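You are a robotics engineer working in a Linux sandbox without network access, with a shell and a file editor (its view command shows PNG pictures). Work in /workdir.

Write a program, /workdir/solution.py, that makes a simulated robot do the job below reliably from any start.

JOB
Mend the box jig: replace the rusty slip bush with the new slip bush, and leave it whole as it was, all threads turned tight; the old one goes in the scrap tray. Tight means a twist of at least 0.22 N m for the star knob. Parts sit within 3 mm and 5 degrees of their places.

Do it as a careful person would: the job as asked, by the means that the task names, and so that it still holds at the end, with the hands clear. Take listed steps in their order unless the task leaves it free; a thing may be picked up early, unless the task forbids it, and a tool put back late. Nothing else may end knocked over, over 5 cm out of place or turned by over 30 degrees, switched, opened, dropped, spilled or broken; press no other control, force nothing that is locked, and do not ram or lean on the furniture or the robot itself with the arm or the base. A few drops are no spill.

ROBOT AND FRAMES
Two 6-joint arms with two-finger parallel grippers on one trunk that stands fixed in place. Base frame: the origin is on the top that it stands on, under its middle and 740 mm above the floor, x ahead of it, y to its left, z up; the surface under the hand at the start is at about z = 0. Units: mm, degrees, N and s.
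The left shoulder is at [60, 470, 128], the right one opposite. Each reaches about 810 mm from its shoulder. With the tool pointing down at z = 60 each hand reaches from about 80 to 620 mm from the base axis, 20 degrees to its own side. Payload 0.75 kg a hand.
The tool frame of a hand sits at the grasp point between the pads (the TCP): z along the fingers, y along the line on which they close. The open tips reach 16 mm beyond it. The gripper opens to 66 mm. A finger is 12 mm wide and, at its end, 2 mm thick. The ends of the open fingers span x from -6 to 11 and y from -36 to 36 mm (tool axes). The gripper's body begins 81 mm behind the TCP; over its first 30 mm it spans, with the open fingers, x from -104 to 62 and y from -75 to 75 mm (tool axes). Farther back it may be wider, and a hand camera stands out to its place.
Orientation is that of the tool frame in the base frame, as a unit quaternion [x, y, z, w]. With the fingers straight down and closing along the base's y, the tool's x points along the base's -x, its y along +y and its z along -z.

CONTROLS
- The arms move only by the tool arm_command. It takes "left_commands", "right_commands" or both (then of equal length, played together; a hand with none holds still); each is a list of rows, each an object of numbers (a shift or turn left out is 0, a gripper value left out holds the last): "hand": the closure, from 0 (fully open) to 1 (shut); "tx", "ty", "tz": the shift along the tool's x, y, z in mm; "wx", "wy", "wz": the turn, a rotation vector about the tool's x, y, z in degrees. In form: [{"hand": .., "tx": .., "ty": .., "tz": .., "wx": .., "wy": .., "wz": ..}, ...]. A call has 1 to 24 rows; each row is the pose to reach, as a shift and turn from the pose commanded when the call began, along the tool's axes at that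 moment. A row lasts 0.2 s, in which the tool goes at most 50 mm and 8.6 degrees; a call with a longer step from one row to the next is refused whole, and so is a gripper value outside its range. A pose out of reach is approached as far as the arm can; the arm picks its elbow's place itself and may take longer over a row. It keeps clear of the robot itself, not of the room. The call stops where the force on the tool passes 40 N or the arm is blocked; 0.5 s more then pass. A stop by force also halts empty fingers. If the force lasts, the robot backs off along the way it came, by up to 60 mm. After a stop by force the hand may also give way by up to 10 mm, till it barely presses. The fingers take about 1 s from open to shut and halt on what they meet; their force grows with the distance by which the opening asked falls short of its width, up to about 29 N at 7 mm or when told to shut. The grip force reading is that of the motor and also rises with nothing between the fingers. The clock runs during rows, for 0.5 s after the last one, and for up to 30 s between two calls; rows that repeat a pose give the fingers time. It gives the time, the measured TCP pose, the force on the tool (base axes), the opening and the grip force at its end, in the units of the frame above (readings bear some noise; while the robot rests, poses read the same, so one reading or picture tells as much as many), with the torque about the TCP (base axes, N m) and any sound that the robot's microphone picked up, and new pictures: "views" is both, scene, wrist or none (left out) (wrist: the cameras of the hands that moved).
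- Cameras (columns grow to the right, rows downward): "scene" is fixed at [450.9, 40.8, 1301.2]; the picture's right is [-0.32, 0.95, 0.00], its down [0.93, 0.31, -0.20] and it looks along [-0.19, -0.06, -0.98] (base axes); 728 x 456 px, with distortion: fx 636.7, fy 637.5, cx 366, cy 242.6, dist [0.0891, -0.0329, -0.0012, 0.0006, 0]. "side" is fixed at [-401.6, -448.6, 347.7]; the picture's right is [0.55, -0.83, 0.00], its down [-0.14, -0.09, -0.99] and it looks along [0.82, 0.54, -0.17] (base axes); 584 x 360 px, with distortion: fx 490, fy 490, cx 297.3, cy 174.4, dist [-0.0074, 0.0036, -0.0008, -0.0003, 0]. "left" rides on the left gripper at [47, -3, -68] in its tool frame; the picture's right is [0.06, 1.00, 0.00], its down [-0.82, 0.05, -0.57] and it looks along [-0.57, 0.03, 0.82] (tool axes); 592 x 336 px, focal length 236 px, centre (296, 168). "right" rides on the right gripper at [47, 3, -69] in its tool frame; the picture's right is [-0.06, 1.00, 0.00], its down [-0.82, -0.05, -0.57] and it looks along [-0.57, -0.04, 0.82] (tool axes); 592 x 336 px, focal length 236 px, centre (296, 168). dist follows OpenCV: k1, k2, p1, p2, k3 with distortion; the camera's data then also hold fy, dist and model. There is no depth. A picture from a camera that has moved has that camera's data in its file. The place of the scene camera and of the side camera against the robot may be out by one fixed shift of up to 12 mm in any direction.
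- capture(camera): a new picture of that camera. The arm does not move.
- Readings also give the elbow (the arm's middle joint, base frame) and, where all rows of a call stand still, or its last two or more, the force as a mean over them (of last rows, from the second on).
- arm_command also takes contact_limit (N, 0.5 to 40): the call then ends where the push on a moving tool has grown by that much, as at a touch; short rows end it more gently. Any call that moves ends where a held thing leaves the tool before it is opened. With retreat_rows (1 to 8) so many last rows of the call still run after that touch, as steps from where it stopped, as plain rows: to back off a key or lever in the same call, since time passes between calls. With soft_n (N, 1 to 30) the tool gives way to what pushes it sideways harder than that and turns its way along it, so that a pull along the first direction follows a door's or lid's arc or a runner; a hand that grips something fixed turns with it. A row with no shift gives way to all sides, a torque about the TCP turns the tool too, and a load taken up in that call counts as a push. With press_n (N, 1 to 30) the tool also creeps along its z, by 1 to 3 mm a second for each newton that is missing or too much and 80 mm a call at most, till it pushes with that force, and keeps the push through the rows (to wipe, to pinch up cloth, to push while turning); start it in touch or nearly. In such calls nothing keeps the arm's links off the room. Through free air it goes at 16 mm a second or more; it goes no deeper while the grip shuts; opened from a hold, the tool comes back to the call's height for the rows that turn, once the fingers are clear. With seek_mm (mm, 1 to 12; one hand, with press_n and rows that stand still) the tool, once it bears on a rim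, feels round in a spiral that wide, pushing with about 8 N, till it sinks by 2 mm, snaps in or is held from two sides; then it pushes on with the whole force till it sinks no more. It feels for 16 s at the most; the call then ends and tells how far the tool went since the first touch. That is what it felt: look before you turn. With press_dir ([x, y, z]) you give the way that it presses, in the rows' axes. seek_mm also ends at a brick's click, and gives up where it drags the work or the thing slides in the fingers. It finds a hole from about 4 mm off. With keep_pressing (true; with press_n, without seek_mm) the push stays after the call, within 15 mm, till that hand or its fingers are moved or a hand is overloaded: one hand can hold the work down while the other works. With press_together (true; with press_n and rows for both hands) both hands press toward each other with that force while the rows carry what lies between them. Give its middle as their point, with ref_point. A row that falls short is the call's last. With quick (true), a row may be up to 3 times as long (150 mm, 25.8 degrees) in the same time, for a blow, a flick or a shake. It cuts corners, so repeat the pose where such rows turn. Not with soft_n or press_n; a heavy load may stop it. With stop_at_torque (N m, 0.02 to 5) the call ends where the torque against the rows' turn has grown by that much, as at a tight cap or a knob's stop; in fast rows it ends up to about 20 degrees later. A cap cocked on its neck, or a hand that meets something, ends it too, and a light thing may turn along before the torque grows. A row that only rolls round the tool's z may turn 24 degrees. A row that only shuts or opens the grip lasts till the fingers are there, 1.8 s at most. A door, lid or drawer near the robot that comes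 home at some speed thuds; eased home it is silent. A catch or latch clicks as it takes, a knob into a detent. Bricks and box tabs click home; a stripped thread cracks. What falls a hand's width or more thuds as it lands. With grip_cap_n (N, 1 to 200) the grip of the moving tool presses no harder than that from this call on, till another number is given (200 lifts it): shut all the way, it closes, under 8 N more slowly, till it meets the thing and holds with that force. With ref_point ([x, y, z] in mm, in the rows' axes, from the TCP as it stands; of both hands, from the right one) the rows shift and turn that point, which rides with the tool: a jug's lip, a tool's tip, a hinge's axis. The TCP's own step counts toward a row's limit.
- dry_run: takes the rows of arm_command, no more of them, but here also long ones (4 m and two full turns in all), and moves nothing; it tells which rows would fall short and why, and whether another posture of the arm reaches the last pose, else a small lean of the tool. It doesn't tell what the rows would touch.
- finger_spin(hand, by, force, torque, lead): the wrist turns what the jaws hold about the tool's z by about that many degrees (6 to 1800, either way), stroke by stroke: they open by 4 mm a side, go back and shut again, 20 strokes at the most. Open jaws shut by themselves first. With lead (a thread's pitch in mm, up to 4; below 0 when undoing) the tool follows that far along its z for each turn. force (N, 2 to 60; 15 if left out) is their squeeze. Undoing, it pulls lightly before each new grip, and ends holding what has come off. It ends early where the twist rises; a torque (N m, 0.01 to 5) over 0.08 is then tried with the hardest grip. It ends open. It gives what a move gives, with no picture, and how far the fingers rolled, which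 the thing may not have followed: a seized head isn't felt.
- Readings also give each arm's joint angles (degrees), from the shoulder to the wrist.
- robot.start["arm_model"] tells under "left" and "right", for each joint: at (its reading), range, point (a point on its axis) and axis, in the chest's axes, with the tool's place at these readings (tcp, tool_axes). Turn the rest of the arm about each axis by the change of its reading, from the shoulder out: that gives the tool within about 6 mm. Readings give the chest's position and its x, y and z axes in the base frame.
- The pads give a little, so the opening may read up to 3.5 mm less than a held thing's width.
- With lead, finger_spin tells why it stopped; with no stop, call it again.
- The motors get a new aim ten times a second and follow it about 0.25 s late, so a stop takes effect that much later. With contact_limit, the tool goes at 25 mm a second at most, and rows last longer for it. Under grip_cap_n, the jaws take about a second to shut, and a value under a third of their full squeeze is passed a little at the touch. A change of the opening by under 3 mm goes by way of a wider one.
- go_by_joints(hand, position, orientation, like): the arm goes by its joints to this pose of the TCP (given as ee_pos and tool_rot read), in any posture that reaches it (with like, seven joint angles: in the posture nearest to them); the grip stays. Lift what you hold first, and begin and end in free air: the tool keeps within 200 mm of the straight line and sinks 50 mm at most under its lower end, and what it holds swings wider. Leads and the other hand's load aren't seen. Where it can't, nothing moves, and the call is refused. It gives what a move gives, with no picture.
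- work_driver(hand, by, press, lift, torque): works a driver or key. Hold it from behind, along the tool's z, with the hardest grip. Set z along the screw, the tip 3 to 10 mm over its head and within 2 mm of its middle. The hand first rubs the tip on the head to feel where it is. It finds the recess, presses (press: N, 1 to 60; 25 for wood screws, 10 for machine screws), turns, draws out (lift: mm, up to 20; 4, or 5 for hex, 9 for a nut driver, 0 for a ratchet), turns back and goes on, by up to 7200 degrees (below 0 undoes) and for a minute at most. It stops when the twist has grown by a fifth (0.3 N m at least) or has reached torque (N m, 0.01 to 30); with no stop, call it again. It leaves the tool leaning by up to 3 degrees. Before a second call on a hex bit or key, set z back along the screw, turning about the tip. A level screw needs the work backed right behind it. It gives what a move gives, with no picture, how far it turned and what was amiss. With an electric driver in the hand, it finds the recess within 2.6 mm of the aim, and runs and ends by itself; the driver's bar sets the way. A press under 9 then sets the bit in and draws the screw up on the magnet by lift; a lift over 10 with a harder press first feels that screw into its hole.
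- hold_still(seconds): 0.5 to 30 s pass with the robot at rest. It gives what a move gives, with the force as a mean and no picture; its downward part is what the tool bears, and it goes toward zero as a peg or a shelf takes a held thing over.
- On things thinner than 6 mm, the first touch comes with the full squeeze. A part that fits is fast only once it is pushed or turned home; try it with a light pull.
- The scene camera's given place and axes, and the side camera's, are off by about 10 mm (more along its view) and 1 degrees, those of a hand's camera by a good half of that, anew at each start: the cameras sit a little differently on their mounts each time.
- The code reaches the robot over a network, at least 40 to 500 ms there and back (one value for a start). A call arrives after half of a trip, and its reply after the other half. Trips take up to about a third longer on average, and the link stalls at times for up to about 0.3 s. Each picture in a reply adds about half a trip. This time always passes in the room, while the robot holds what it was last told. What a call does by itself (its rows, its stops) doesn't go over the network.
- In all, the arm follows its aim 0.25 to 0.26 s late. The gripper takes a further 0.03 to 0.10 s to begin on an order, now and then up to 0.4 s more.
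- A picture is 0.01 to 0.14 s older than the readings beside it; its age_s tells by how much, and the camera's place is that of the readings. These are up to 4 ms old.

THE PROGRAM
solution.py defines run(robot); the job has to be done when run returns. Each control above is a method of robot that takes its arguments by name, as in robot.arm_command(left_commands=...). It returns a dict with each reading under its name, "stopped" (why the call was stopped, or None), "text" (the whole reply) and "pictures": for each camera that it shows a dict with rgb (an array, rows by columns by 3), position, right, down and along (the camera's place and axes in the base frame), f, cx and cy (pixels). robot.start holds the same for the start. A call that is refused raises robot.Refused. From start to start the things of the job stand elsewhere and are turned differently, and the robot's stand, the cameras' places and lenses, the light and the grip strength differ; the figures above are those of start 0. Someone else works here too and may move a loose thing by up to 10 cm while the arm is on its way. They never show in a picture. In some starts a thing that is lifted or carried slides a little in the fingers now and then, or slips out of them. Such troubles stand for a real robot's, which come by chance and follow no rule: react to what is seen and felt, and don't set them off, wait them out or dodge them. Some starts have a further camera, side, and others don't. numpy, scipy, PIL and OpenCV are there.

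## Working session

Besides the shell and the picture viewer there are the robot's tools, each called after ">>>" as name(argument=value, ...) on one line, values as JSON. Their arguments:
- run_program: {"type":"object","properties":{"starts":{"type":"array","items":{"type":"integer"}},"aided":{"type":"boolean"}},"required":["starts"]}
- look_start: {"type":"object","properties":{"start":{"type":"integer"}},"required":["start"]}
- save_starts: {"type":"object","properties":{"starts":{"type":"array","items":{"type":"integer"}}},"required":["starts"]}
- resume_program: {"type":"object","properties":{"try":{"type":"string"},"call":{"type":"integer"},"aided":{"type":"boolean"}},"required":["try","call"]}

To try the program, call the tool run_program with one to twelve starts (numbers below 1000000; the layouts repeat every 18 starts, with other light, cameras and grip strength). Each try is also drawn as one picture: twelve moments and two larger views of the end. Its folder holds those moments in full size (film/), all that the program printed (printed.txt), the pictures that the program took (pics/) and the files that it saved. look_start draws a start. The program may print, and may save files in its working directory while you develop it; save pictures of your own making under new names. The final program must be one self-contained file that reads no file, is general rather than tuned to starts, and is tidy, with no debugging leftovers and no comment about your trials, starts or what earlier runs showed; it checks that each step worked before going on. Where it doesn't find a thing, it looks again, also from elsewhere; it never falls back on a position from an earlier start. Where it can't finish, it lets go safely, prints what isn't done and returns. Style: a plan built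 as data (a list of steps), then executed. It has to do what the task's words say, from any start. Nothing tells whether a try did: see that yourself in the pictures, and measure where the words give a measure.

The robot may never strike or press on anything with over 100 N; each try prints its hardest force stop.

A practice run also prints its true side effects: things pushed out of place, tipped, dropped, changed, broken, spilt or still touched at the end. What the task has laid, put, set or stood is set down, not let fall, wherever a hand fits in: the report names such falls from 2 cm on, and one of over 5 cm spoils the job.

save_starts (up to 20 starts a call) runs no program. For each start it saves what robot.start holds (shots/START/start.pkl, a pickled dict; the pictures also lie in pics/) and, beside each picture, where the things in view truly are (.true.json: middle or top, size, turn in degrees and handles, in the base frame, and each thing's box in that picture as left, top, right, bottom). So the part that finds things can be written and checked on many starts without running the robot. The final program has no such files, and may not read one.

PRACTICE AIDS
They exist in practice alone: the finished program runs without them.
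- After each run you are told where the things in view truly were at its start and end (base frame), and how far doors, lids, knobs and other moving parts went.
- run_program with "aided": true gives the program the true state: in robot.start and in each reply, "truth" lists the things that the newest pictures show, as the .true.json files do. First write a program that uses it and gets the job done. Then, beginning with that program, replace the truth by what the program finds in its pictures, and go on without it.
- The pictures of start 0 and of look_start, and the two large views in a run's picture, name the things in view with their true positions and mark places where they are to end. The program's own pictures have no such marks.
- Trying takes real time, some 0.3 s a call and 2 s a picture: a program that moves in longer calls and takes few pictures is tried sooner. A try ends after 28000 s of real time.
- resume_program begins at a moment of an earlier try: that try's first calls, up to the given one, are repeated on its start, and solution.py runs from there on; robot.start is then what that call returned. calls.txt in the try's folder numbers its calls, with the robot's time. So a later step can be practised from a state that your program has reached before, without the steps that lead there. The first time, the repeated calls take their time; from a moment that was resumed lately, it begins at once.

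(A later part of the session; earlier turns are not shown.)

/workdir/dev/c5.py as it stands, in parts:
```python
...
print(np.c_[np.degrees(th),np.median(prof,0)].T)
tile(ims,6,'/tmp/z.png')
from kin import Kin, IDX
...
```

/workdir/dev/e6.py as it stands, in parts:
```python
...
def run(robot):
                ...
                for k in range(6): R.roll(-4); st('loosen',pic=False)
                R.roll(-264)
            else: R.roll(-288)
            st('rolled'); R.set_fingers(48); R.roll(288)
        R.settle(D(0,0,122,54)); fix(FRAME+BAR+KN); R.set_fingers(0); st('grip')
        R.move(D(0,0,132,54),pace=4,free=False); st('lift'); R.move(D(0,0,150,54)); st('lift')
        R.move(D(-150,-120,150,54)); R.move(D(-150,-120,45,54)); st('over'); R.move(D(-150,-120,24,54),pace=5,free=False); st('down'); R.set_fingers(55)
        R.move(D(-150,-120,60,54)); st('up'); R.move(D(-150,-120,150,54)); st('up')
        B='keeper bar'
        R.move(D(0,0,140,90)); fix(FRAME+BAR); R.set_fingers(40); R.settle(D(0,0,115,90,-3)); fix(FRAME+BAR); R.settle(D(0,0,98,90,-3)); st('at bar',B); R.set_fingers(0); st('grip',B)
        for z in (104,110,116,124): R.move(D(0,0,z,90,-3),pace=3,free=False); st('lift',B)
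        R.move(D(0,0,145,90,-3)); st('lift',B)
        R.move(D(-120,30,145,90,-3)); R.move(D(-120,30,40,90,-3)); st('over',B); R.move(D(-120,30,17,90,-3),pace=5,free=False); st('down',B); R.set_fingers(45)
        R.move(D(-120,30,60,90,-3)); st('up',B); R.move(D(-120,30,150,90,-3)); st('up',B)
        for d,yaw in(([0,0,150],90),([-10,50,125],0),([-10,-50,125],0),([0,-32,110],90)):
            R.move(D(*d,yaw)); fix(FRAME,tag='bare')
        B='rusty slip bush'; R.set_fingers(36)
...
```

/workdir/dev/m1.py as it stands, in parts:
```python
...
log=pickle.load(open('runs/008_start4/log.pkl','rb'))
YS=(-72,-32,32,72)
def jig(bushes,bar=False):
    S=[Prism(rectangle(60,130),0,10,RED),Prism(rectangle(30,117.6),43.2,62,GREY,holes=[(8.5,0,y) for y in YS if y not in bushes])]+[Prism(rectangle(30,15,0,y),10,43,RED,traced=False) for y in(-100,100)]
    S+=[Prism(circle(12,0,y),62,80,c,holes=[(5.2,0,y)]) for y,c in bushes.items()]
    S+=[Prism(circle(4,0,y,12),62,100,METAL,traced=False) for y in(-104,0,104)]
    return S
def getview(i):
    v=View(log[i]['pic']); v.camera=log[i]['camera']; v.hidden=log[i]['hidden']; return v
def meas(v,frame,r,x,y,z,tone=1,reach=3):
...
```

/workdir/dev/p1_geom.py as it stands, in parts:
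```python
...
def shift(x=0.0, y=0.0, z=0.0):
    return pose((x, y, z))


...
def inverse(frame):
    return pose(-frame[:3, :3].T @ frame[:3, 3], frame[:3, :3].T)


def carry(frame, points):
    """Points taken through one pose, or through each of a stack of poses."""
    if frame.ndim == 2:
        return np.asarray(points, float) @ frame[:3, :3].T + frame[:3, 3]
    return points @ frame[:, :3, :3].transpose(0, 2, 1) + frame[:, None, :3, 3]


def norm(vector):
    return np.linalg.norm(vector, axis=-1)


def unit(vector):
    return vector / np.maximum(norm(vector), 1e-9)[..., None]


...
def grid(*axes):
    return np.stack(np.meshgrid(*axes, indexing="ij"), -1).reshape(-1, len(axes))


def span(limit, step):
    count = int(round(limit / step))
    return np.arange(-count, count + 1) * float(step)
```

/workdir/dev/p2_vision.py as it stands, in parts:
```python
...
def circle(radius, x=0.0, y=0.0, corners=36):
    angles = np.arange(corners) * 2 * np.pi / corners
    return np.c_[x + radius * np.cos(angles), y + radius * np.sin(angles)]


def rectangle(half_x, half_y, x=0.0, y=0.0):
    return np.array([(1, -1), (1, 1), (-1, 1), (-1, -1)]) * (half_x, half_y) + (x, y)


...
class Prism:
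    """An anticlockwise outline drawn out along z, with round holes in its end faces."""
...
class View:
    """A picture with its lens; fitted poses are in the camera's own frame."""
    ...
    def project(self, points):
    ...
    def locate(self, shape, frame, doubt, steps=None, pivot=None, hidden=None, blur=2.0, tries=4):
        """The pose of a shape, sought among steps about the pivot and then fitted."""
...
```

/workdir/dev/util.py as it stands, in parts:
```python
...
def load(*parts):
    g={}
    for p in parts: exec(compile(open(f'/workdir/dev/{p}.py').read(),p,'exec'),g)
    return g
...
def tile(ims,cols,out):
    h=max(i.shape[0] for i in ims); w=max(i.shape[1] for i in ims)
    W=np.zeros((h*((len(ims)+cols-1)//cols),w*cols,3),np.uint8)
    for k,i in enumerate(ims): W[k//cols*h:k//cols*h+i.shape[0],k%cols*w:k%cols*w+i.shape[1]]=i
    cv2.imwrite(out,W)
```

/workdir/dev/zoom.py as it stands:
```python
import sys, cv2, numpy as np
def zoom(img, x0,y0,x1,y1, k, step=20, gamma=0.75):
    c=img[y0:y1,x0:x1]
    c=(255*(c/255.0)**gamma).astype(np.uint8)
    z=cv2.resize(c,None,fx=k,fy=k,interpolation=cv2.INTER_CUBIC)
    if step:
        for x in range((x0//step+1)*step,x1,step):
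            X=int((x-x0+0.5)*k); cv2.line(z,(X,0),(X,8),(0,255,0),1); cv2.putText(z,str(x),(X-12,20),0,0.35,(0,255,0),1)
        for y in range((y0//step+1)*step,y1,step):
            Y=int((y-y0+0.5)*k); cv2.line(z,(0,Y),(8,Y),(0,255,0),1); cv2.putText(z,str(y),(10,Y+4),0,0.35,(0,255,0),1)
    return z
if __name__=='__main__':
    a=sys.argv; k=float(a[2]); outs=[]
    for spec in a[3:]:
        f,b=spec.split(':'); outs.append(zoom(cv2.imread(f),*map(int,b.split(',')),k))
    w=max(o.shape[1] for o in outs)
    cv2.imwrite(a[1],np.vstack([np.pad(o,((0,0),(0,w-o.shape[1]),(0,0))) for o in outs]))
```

View /tmp/m.png

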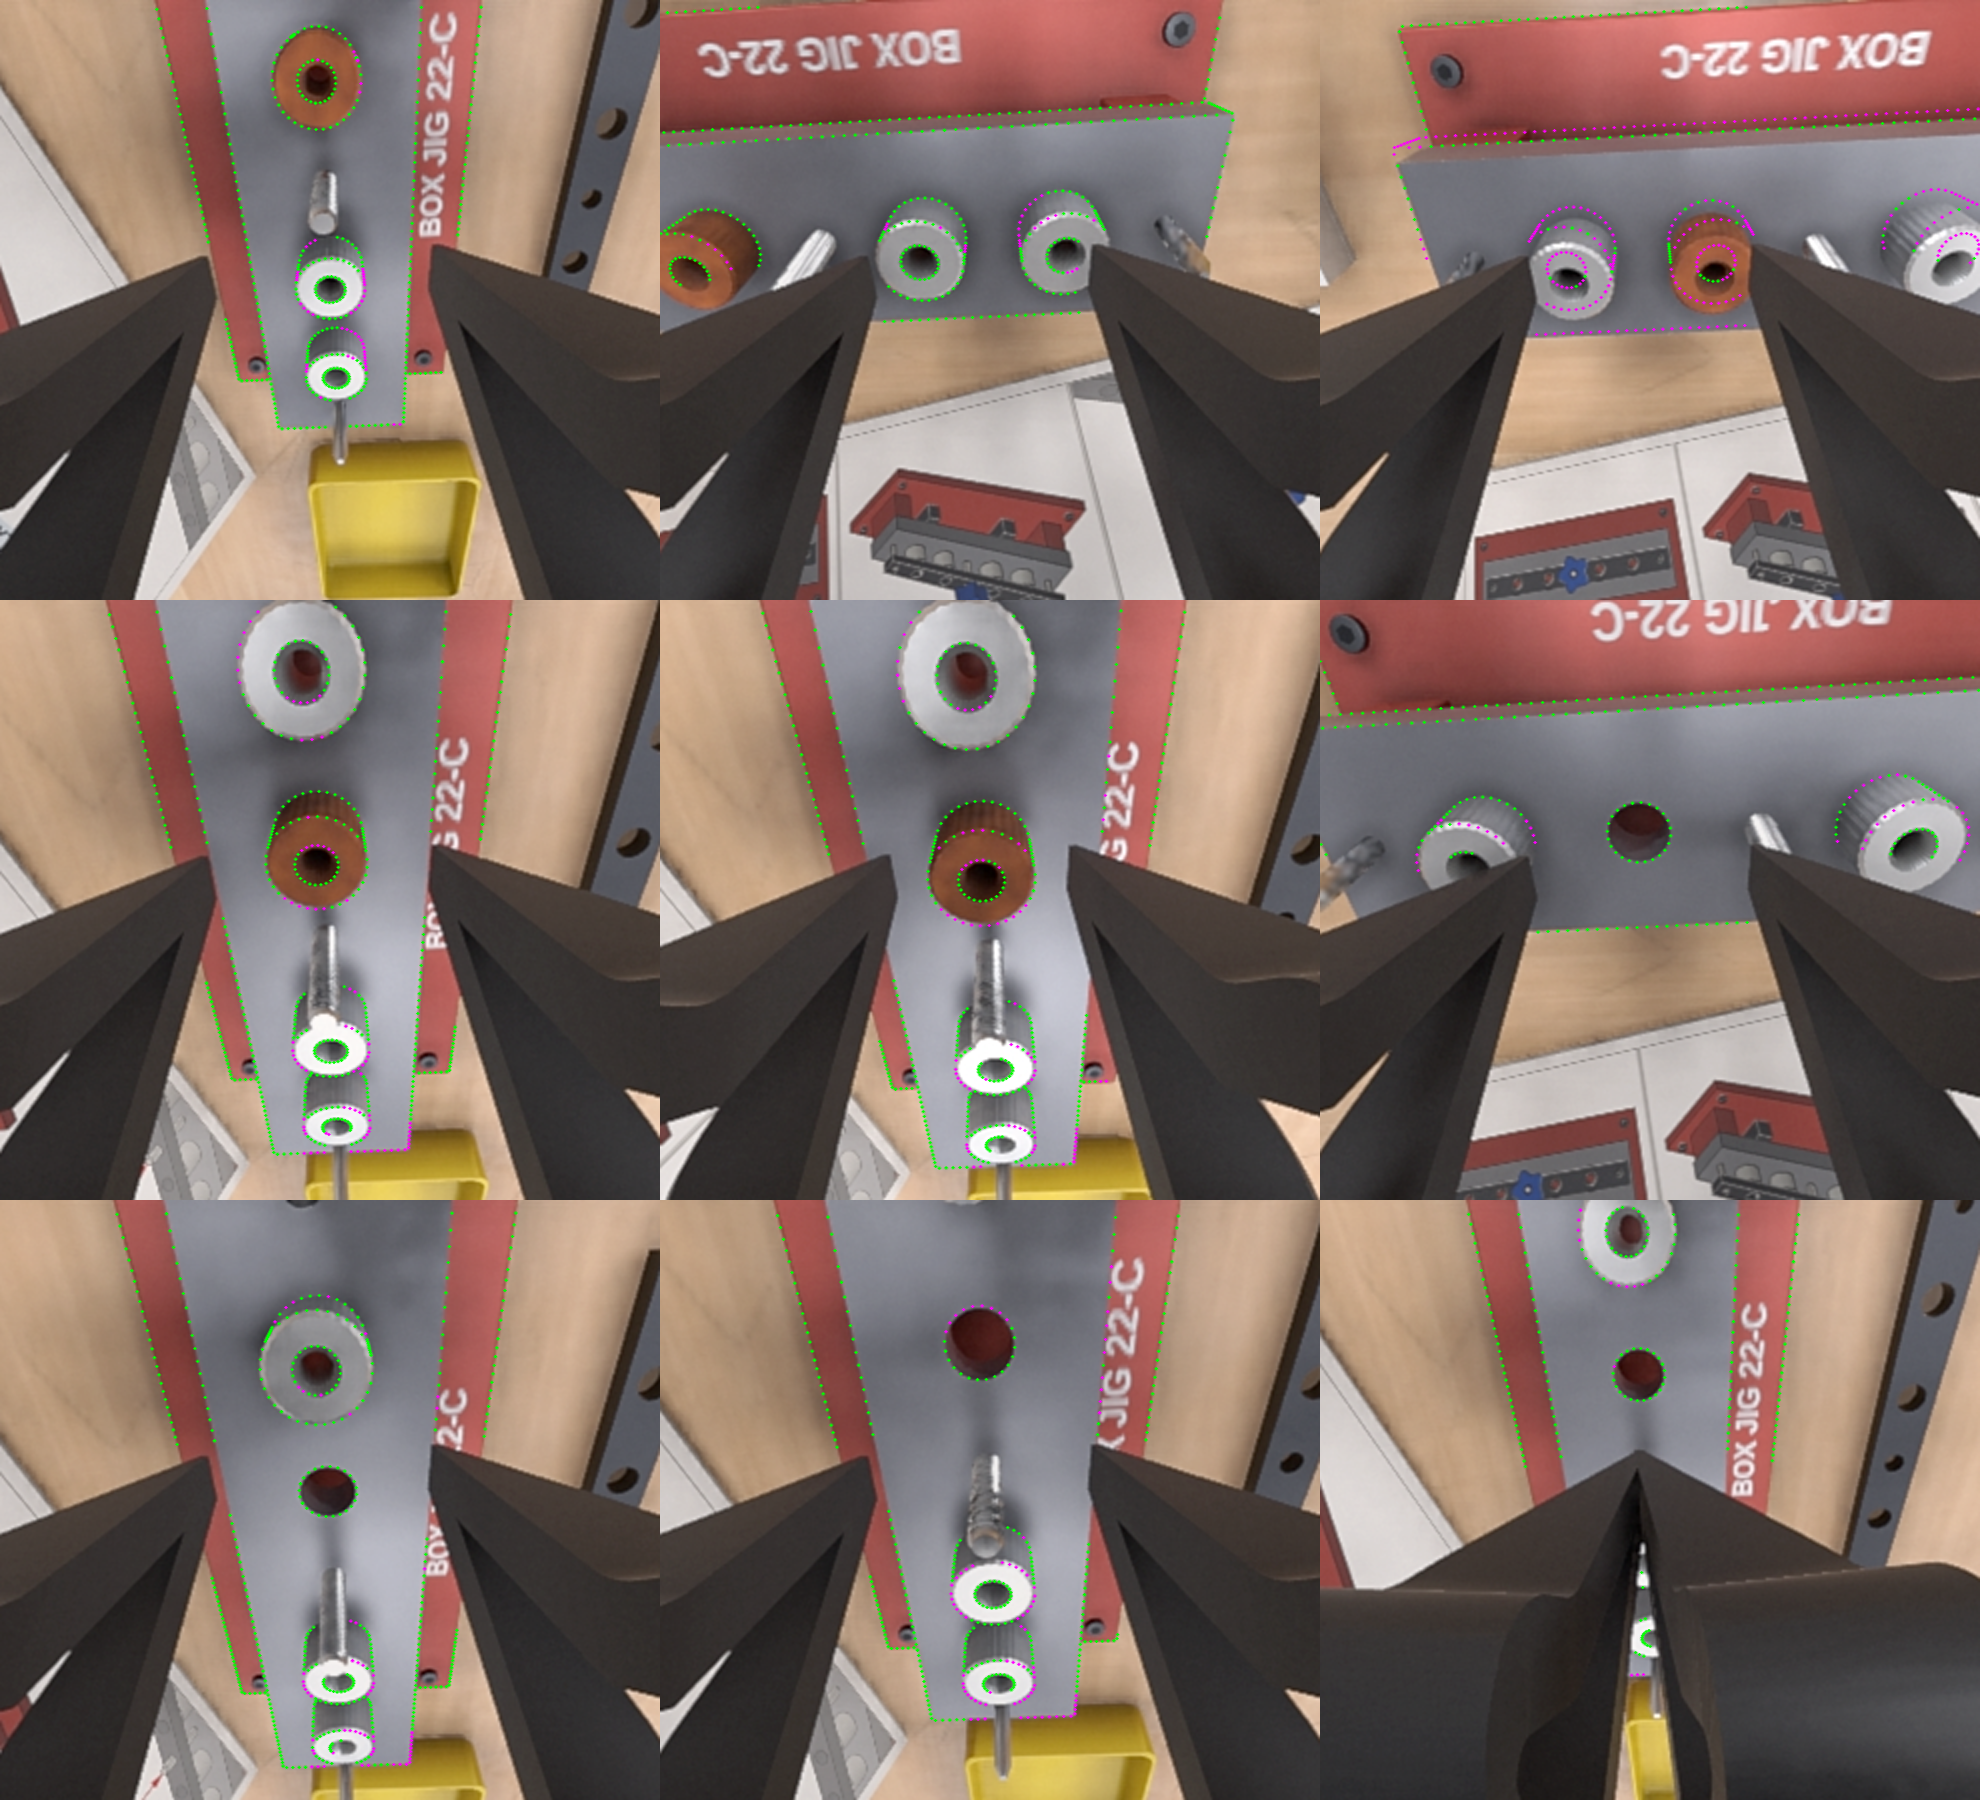

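```bash
cd /workdir; cat > dev/w1.py <<'E'
import sys; sys.path.insert(0,'/workdir/dev')
from util import *
globals().update(load('p1_geom','p2_vision','p3_arm'))
def chroma(rgb):
    l=np.log(rgb+8); return np.stack([l[...,0]-l[...,1],l[...,2]-l[...,1]],-1)
ims=[]
for s in list(range(36)):
    st=pickle.load(open(f'shots/{s}/start.pkl','rb'))
    out=[]
    for cam in ('scene','right','left'):
        v=View(st['pictures'][cam]); c=chroma(v.smooth); g=v.smooth[...,1]
        ok=(g>70)&(c[...,0]>0.03)&(c[...,0]<0.45)&(c[...,1]<-0.1)&(c[...,1]>-0.6)
        m=np.median(c[ok],0)
        for _ in range(3):
            ok=(g>70)&(norm(c-m)<0.1); m=np.median(c[ok],0)
        out.append((m,round(ok.mean(),2),np.median(g[ok]).round()))
        if cam=='scene' and s in (3,5,8,12,13,15):
            d=(c-m); w=((d@unit(-m))/norm(m))
            ims.append(np.dstack([np.clip(w*200+50,0,255)]*3).astype(np.uint8))
    print(s,out)
tile(ims,3,'/tmp/m.png')
E
python dev/w1.py | sed 's/array//g;s/np.float[0-9]*//g;s/, dtype=float32//g' | head -40
```

```text
0 [(([ 0.17, -0.19]), (0.45), (156.0)), (([ 0.19, -0.25]), (0.21), (151.0)), (([ 0.2 , -0.23]), (0.29), (179.0))]
1 [(([ 0.25, -0.29]), (0.53), (140.0)), (([ 0.14, -0.24]), (0.29), (162.0)), (([ 0.27, -0.34]), (0.41), (160.0))]
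2 [(([ 0.23, -0.3 ]), (0.35), (160.0)), (([ 0.2 , -0.28]), (0.18), (155.0)), (([ 0.2 , -0.27]), (0.33), (153.0))]
3 [(([ 0.22, -0.27]), (0.53), (163.0)), (([ 0.23, -0.3 ]), (0.29), (175.0)), (([ 0.19, -0.26]), (0.36), (166.0))]
4 [(([ 0.2 , -0.21]), (0.4), (163.0)), (([ 0.22, -0.23]), (0.29), (148.0)), (([ 0.19, -0.21]), (0.29), (183.0))]
5 [(([ 0.17, -0.22]), (0.36), (188.0)), (([ 0.17, -0.23]), (0.34), (172.0)), (([ 0.13, -0.21]), (0.38), (168.0))]
6 [(([ 0.23, -0.32]), (0.43), (136.0)), (([ 0.21, -0.32]), (0.33), (149.0)), (([ 0.24, -0.31]), (0.35), (156.0))]
7 [(([ 0.18, -0.21]), (0.48), (147.0)), (([ 0.17, -0.21]), (0.31), (161.0)), (([ 0.18, -0.2 ]), (0.29), (164.0))]
8 [(([ 0.15, -0.2 ]), (0.37), (149.0)), (([ 0.18, -0.21]), (0.29), (140.0)), (([ 0.19, -0.18]), (0.32), (176.0))]
9 [(([ 0.19, -0.21]), (0.41), (184.0)), (([ 0.19, -0.22]), (0.13), (167.0)), (([ 0.11, -0.18]), (0.35), (226.0))]
10 [(([ 0.23, -0.27]), (0.37), (188.0)), (([ 0.21, -0.27]), (0.28), (159.0)), (([ 0.21, -0.25]), (0.33), (175.0))]
11 [(([ 0.21, -0.23]), (0.4), (150.0)), (([ 0.25, -0.27]), (0.24), (174.0)), (([ 0.22, -0.21]), (0.3), (185.0))]
12 [(([ 0.19, -0.24]), (0.56), (143.0)), (([ 0.19, -0.27]), (0.32), (138.0)), (([ 0.2 , -0.24]), (0.36), (190.0))]
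13 [(([ 0.17, -0.22]), (0.47), (176.0)), (([ 0.17, -0.22]), (0.32), (172.0)), (([ 0.14, -0.18]), (0.34), (190.0))]
14 [(([ 0.23, -0.26]), (0.51), (164.0)), (([ 0.18, -0.25]), (0.36), (172.0)), (([ 0.2 , -0.27]), (0.36), (193.0))]
15 [(([ 0.22, -0.25]), (0.41), (160.0)), (([ 0.22, -0.25]), (0.17), (146.0)), (([ 0.2 , -0.22]), (0.19), (193.0))]
16 [(([ 0.18, -0.21]), (0.41), (175.0)), (([ 0.21, -0.21]), (0.24), (152.0)), (([ 0.21, -0.22]), (0.31), (169.0))]
17 [(([ 0.24, -0.29]), (0.54), (147.0)), (([ 0.26, -0.34]), (0.26), (142.0)), (([ 0.22, -0.27]), (0.38), (158.0))]
18 [(([ 0.19, -0.25]), (0.4), (158.0)), (([ 0.16, -0.25]), (0.25), (169.0)), (([ 0.22, -0.24]), (0.29), (181.0))]
19 [(([ 0.24, -0.3 ]), (0.37), (155.0)), (([ 0.24, -0.3 ]), (0.33), (146.0)), (([ 0.22, -0.27]), (0.4), (138.0))]
20 [(([ 0.27, -0.26]), (0.24), (159.0)), (([ 0.22, -0.21]), (0.22), (158.0)), (([ 0.16, -0.2 ]), (0.33), (190.0))]
21 [(([ 0.24, -0.22]), (0.49), (175.0)), (([ 0.24, -0.27]), (0.3), (158.0)), (([ 0.21, -0.26]), (0.2), (183.0))]
22 [(([ 0.18, -0.24]), (0.37), (148.0)), (([ 0.22, -0.27]), (0.29), (154.0)), (([ 0.21, -0.26]), (0.33), (172.0))]
23 [(([ 0.23, -0.23]), (0.44), (164.0)), (([ 0.19, -0.22]), (0.32), (161.0)), (([ 0.19, -0.23]), (0.34), (193.0))]
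24 [(([ 0.26, -0.29]), (0.5), (179.0)), (([ 0.26, -0.3 ]), (0.27), (166.0)), (([ 0.23, -0.29]), (0.29), (157.0))]
25 [(([ 0.2 , -0.23]), (0.42), (166.0)), (([ 0.17, -0.22]), (0.29), (152.0)), (([ 0.16, -0.22]), (0.28), (178.0))]
26 [(([ 0.23, -0.29]), (0.38), (182.0)), (([ 0.22, -0.3 ]), (0.23), (161.0)), (([ 0.16, -0.23]), (0.32), (172.0))]
27 [(([ 0.14, -0.16]), (0.46), (169.0)), (([ 0.18, -0.2 ]), (0.14), (178.0)), (([ 0.17, -0.17]), (0.39), (196.0))]
28 [(([ 0.19, -0.2 ]), (0.43), (160.0)), (([ 0.17, -0.21]), (0.33), (157.0)), (([ 0.21, -0.23]), (0.33), (159.0))]
29 [(([ 0.16, -0.24]), (0.4), (173.0)), (([ 0.16, -0.25]), (0.27), (168.0)), (([ 0.2 , -0.24]), (0.33), (193.0))]
30 [(([ 0.18, -0.19]), (0.52), (168.0)), (([ 0.2 , -0.22]), (0.31), (152.0)), (([ 0.16, -0.19]), (0.31), (183.0))]
31 [(([ 0.29, -0.32]), (0.45), (185.0)), (([ 0.21, -0.27]), (0.29), (163.0)), (([ 0.2 , -0.29]), (0.25), (207.0))]
32 [(([ 0.22, -0.27]), (0.45), (172.0)), (([ 0.28, -0.29]), (0.29), (152.0)), (([ 0.21, -0.24]), (0.29), (157.0))]
33 [(([ 0.14, -0.2 ]), (0.44), (165.0)), (([ 0.18, -0.24]), (0.19), (148.0)), (([ 0.15, -0.2 ]), (0.24), (178.0))]
34 [(([ 0.2 , -0.25]), (0.45), (157.0)), (([ 0.24, -0.27]), (0.27), (146.0)), (([ 0.24, -0.23]), (0.19), (163.0))]
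35 [(([ 0.13, -0.17]), (0.51), (143.0)), (([ 0.17, -0.21]), (0.27), (148.0)), (([ 0.15, -0.21]), (0.39), (171.0))]
```

View /tmp/m.png

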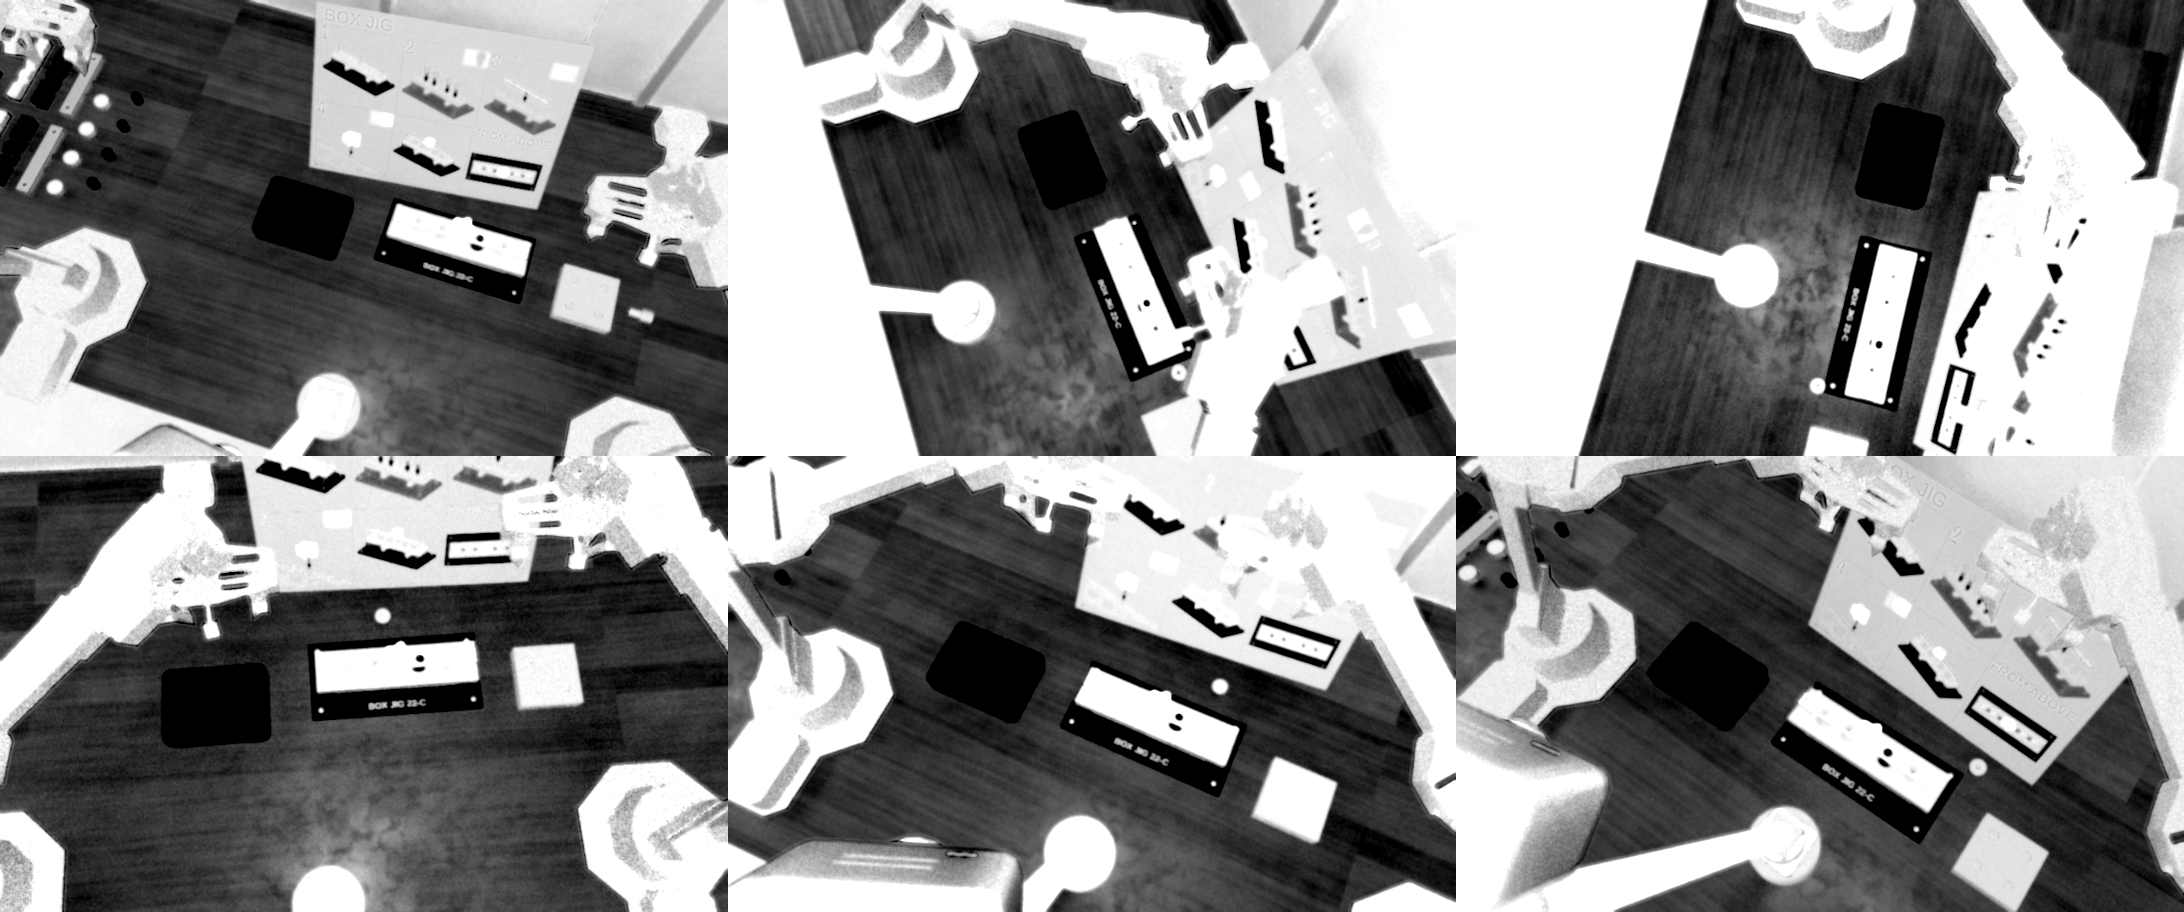

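```bash
cd /workdir; cat > dev/m2.py <<'E'
import sys; sys.path.insert(0,'/workdir/dev')
from m1 import *
from zoom import zoom
BAR=[Prism(rectangle(11,114),0,10,BLACK,holes=[(6.25,0,y) for y in YS])]
for i in (25,26,27,28,30,31):
    v=getview(i); c=[t['centre'] for t in log[i]['truth'] if t['name']=='keeper bar'][0]
    f=v.locate(BAR,inverse(v.camera)@shift(c[0],c[1],c[2]-5),(3,3,3,1,1,1),grid([0],span(8,2),[0],[0],[0],[0]))
    print(i,round(f.support,2),f.count,(v.camera@f.pose)[:3,3],c,[meas(v,f.pose,r,0,y,10,0,2.5) for r,y in((4.6,0),(6.25,32),(6.25,-32),(3.7,104.5))])
# heights of stud and pins
ims=[]
for i,box,k in ((47,(100,90,200,170),6),(46,(0,130,100,210),6),(31,(20,10,120,90),6),(32,(250,70,330,150),6),(32,(250,170,350,250),6),(34,(60,60,160,160),5)):
    v=getview(i); B={-72:METAL,-32:RUST,32:METAL,72:METAL}
    if i>40: B.pop(-32)
    f=v.locate(jig(B),inverse(v.camera)@log[i]['J'],(3,5,3,.5,.5,.5),grid(span(4,2),span(8,2),[0],[0],[0],[0]),pivot=inverse(log[i]['mount'])); print(i,f.support)
    z=zoom(log[i]['pic']['rgb'][...,::-1].copy(),*box,k)
    pts=[(0,y,h) for y in(-104.5,0,104.5) for h in (62,80,90,95,100,105,110)]+[(-25+a,-237+b,h) for a in(-45,45) for b in(-45,45) for h in(0,20,30,40)]
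    for p,q in zip(v.project(carry(f.pose,pts)),pts):
        if np.isfinite(p).all():
            c=tuple(np.round((p-box[:2]+.5)*k).astype(int)); cv2.circle(z,c,2,(0,255,0),-1); cv2.putText(z,str(q[2]),(c[0]+4,c[1]),0,0.4,(255,0,255),1)
    ims.append(z)
tile(ims,3,'/tmp/z.png')
E
python dev/m2.py; python - <<'E'
import json
for s in (3,21,39,57):
  for c in('right','side','scene'):
    try:
        for t in json.load(open(f'/workdir/shots/{s}/pics/000_{c}.true.json'))['things']:
            if t['name']=='new slip bush': print(s,c,t['box'])
    except Exception as e: pass
E
```

```text
25 0.9 150 [321.43 -18.44  96.37] [321.0, -19.0, 102.0] [array([ 4.66,  0.01, -0.19,  0.07]), array([ 6.21, -0.01, 31.93,  0.04]), array([  6.36,  -0.02, -32.22,   0.07]), array([  3.08,  -0.04, 104.33,   0.09])]
26 0.91 152 [321.3  -18.94 105.77] [322.0, -19.0, 111.0] [array([ 4.77,  0.05, -0.08,  0.06]), array([ 6.22,  0.  , 32.04,  0.04]), array([  6.45,   0.05, -32.01,   0.07]), array([  3.07,  -0.03, 104.33,   0.07])]
27 0.92 154 [321.79 -19.52 121.78] [322.0, -20.0, 128.0] [array([ 4.79,  0.03, -0.25,  0.04]), array([ 6.24,  0.  , 31.94,  0.06]), array([  6.5 ,   0.01, -32.29,   0.04]), array([  3.06,  -0.01, 104.33,   0.07])]
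28 0.93 155 [201.58   9.04  21.67] [202.0, 10.0, 27.0] [array([ 4.78, -0.09, -0.3 ,  0.06]), array([ 6.26, -0.04, 31.88,  0.08]), array([  6.51,  -0.01, -32.34,   0.03]), array([  3.08,  -0.02, 104.33,   0.07])]
30 0.95 176 [201.62  10.55  -1.26] [202.0, 11.0, 5.0] [array([ 4.59, -0.05, -0.14,  0.07]), array([ 6.22, -0.06, 31.95,  0.03]), array([  6.49,   0.2 , -32.37,   0.09]), array([  3.06,   0.02, 104.13,   0.05])]
31 0.87 161 [201.75  10.69  -2.41] [202.0, 11.0, 5.0] [array([ 4.52,  0.02, -0.3 ,  0.08]), array([ 6.21, -0.11, 31.94,  0.08]), array([  7.07,  -1.13, -33.83,   0.12]), array([  2.88,  -0.1 , 104.34,   0.05])]
47 0.8184019370460048
46 0.9197860962566845
31 0.9513888888888888
32 0.8841201716738197
32 0.8841201716738197
34 0.8584905660377359
3 right [175, 39, 205, 58]
3 side [364, 184, 374, 194]
3 scene [627, 307, 654, 325]
21 right [180, 41, 208, 59]
21 side [382, 207, 396, 215]
21 scene [569, 282, 596, 301]
39 right [142, 18, 176, 39]
39 side [362, 187, 374, 197]
39 scene [375, 65, 390, 87]
57 side [366, 300, 390, 327]
57 scene [470, 330, 485, 344]
```

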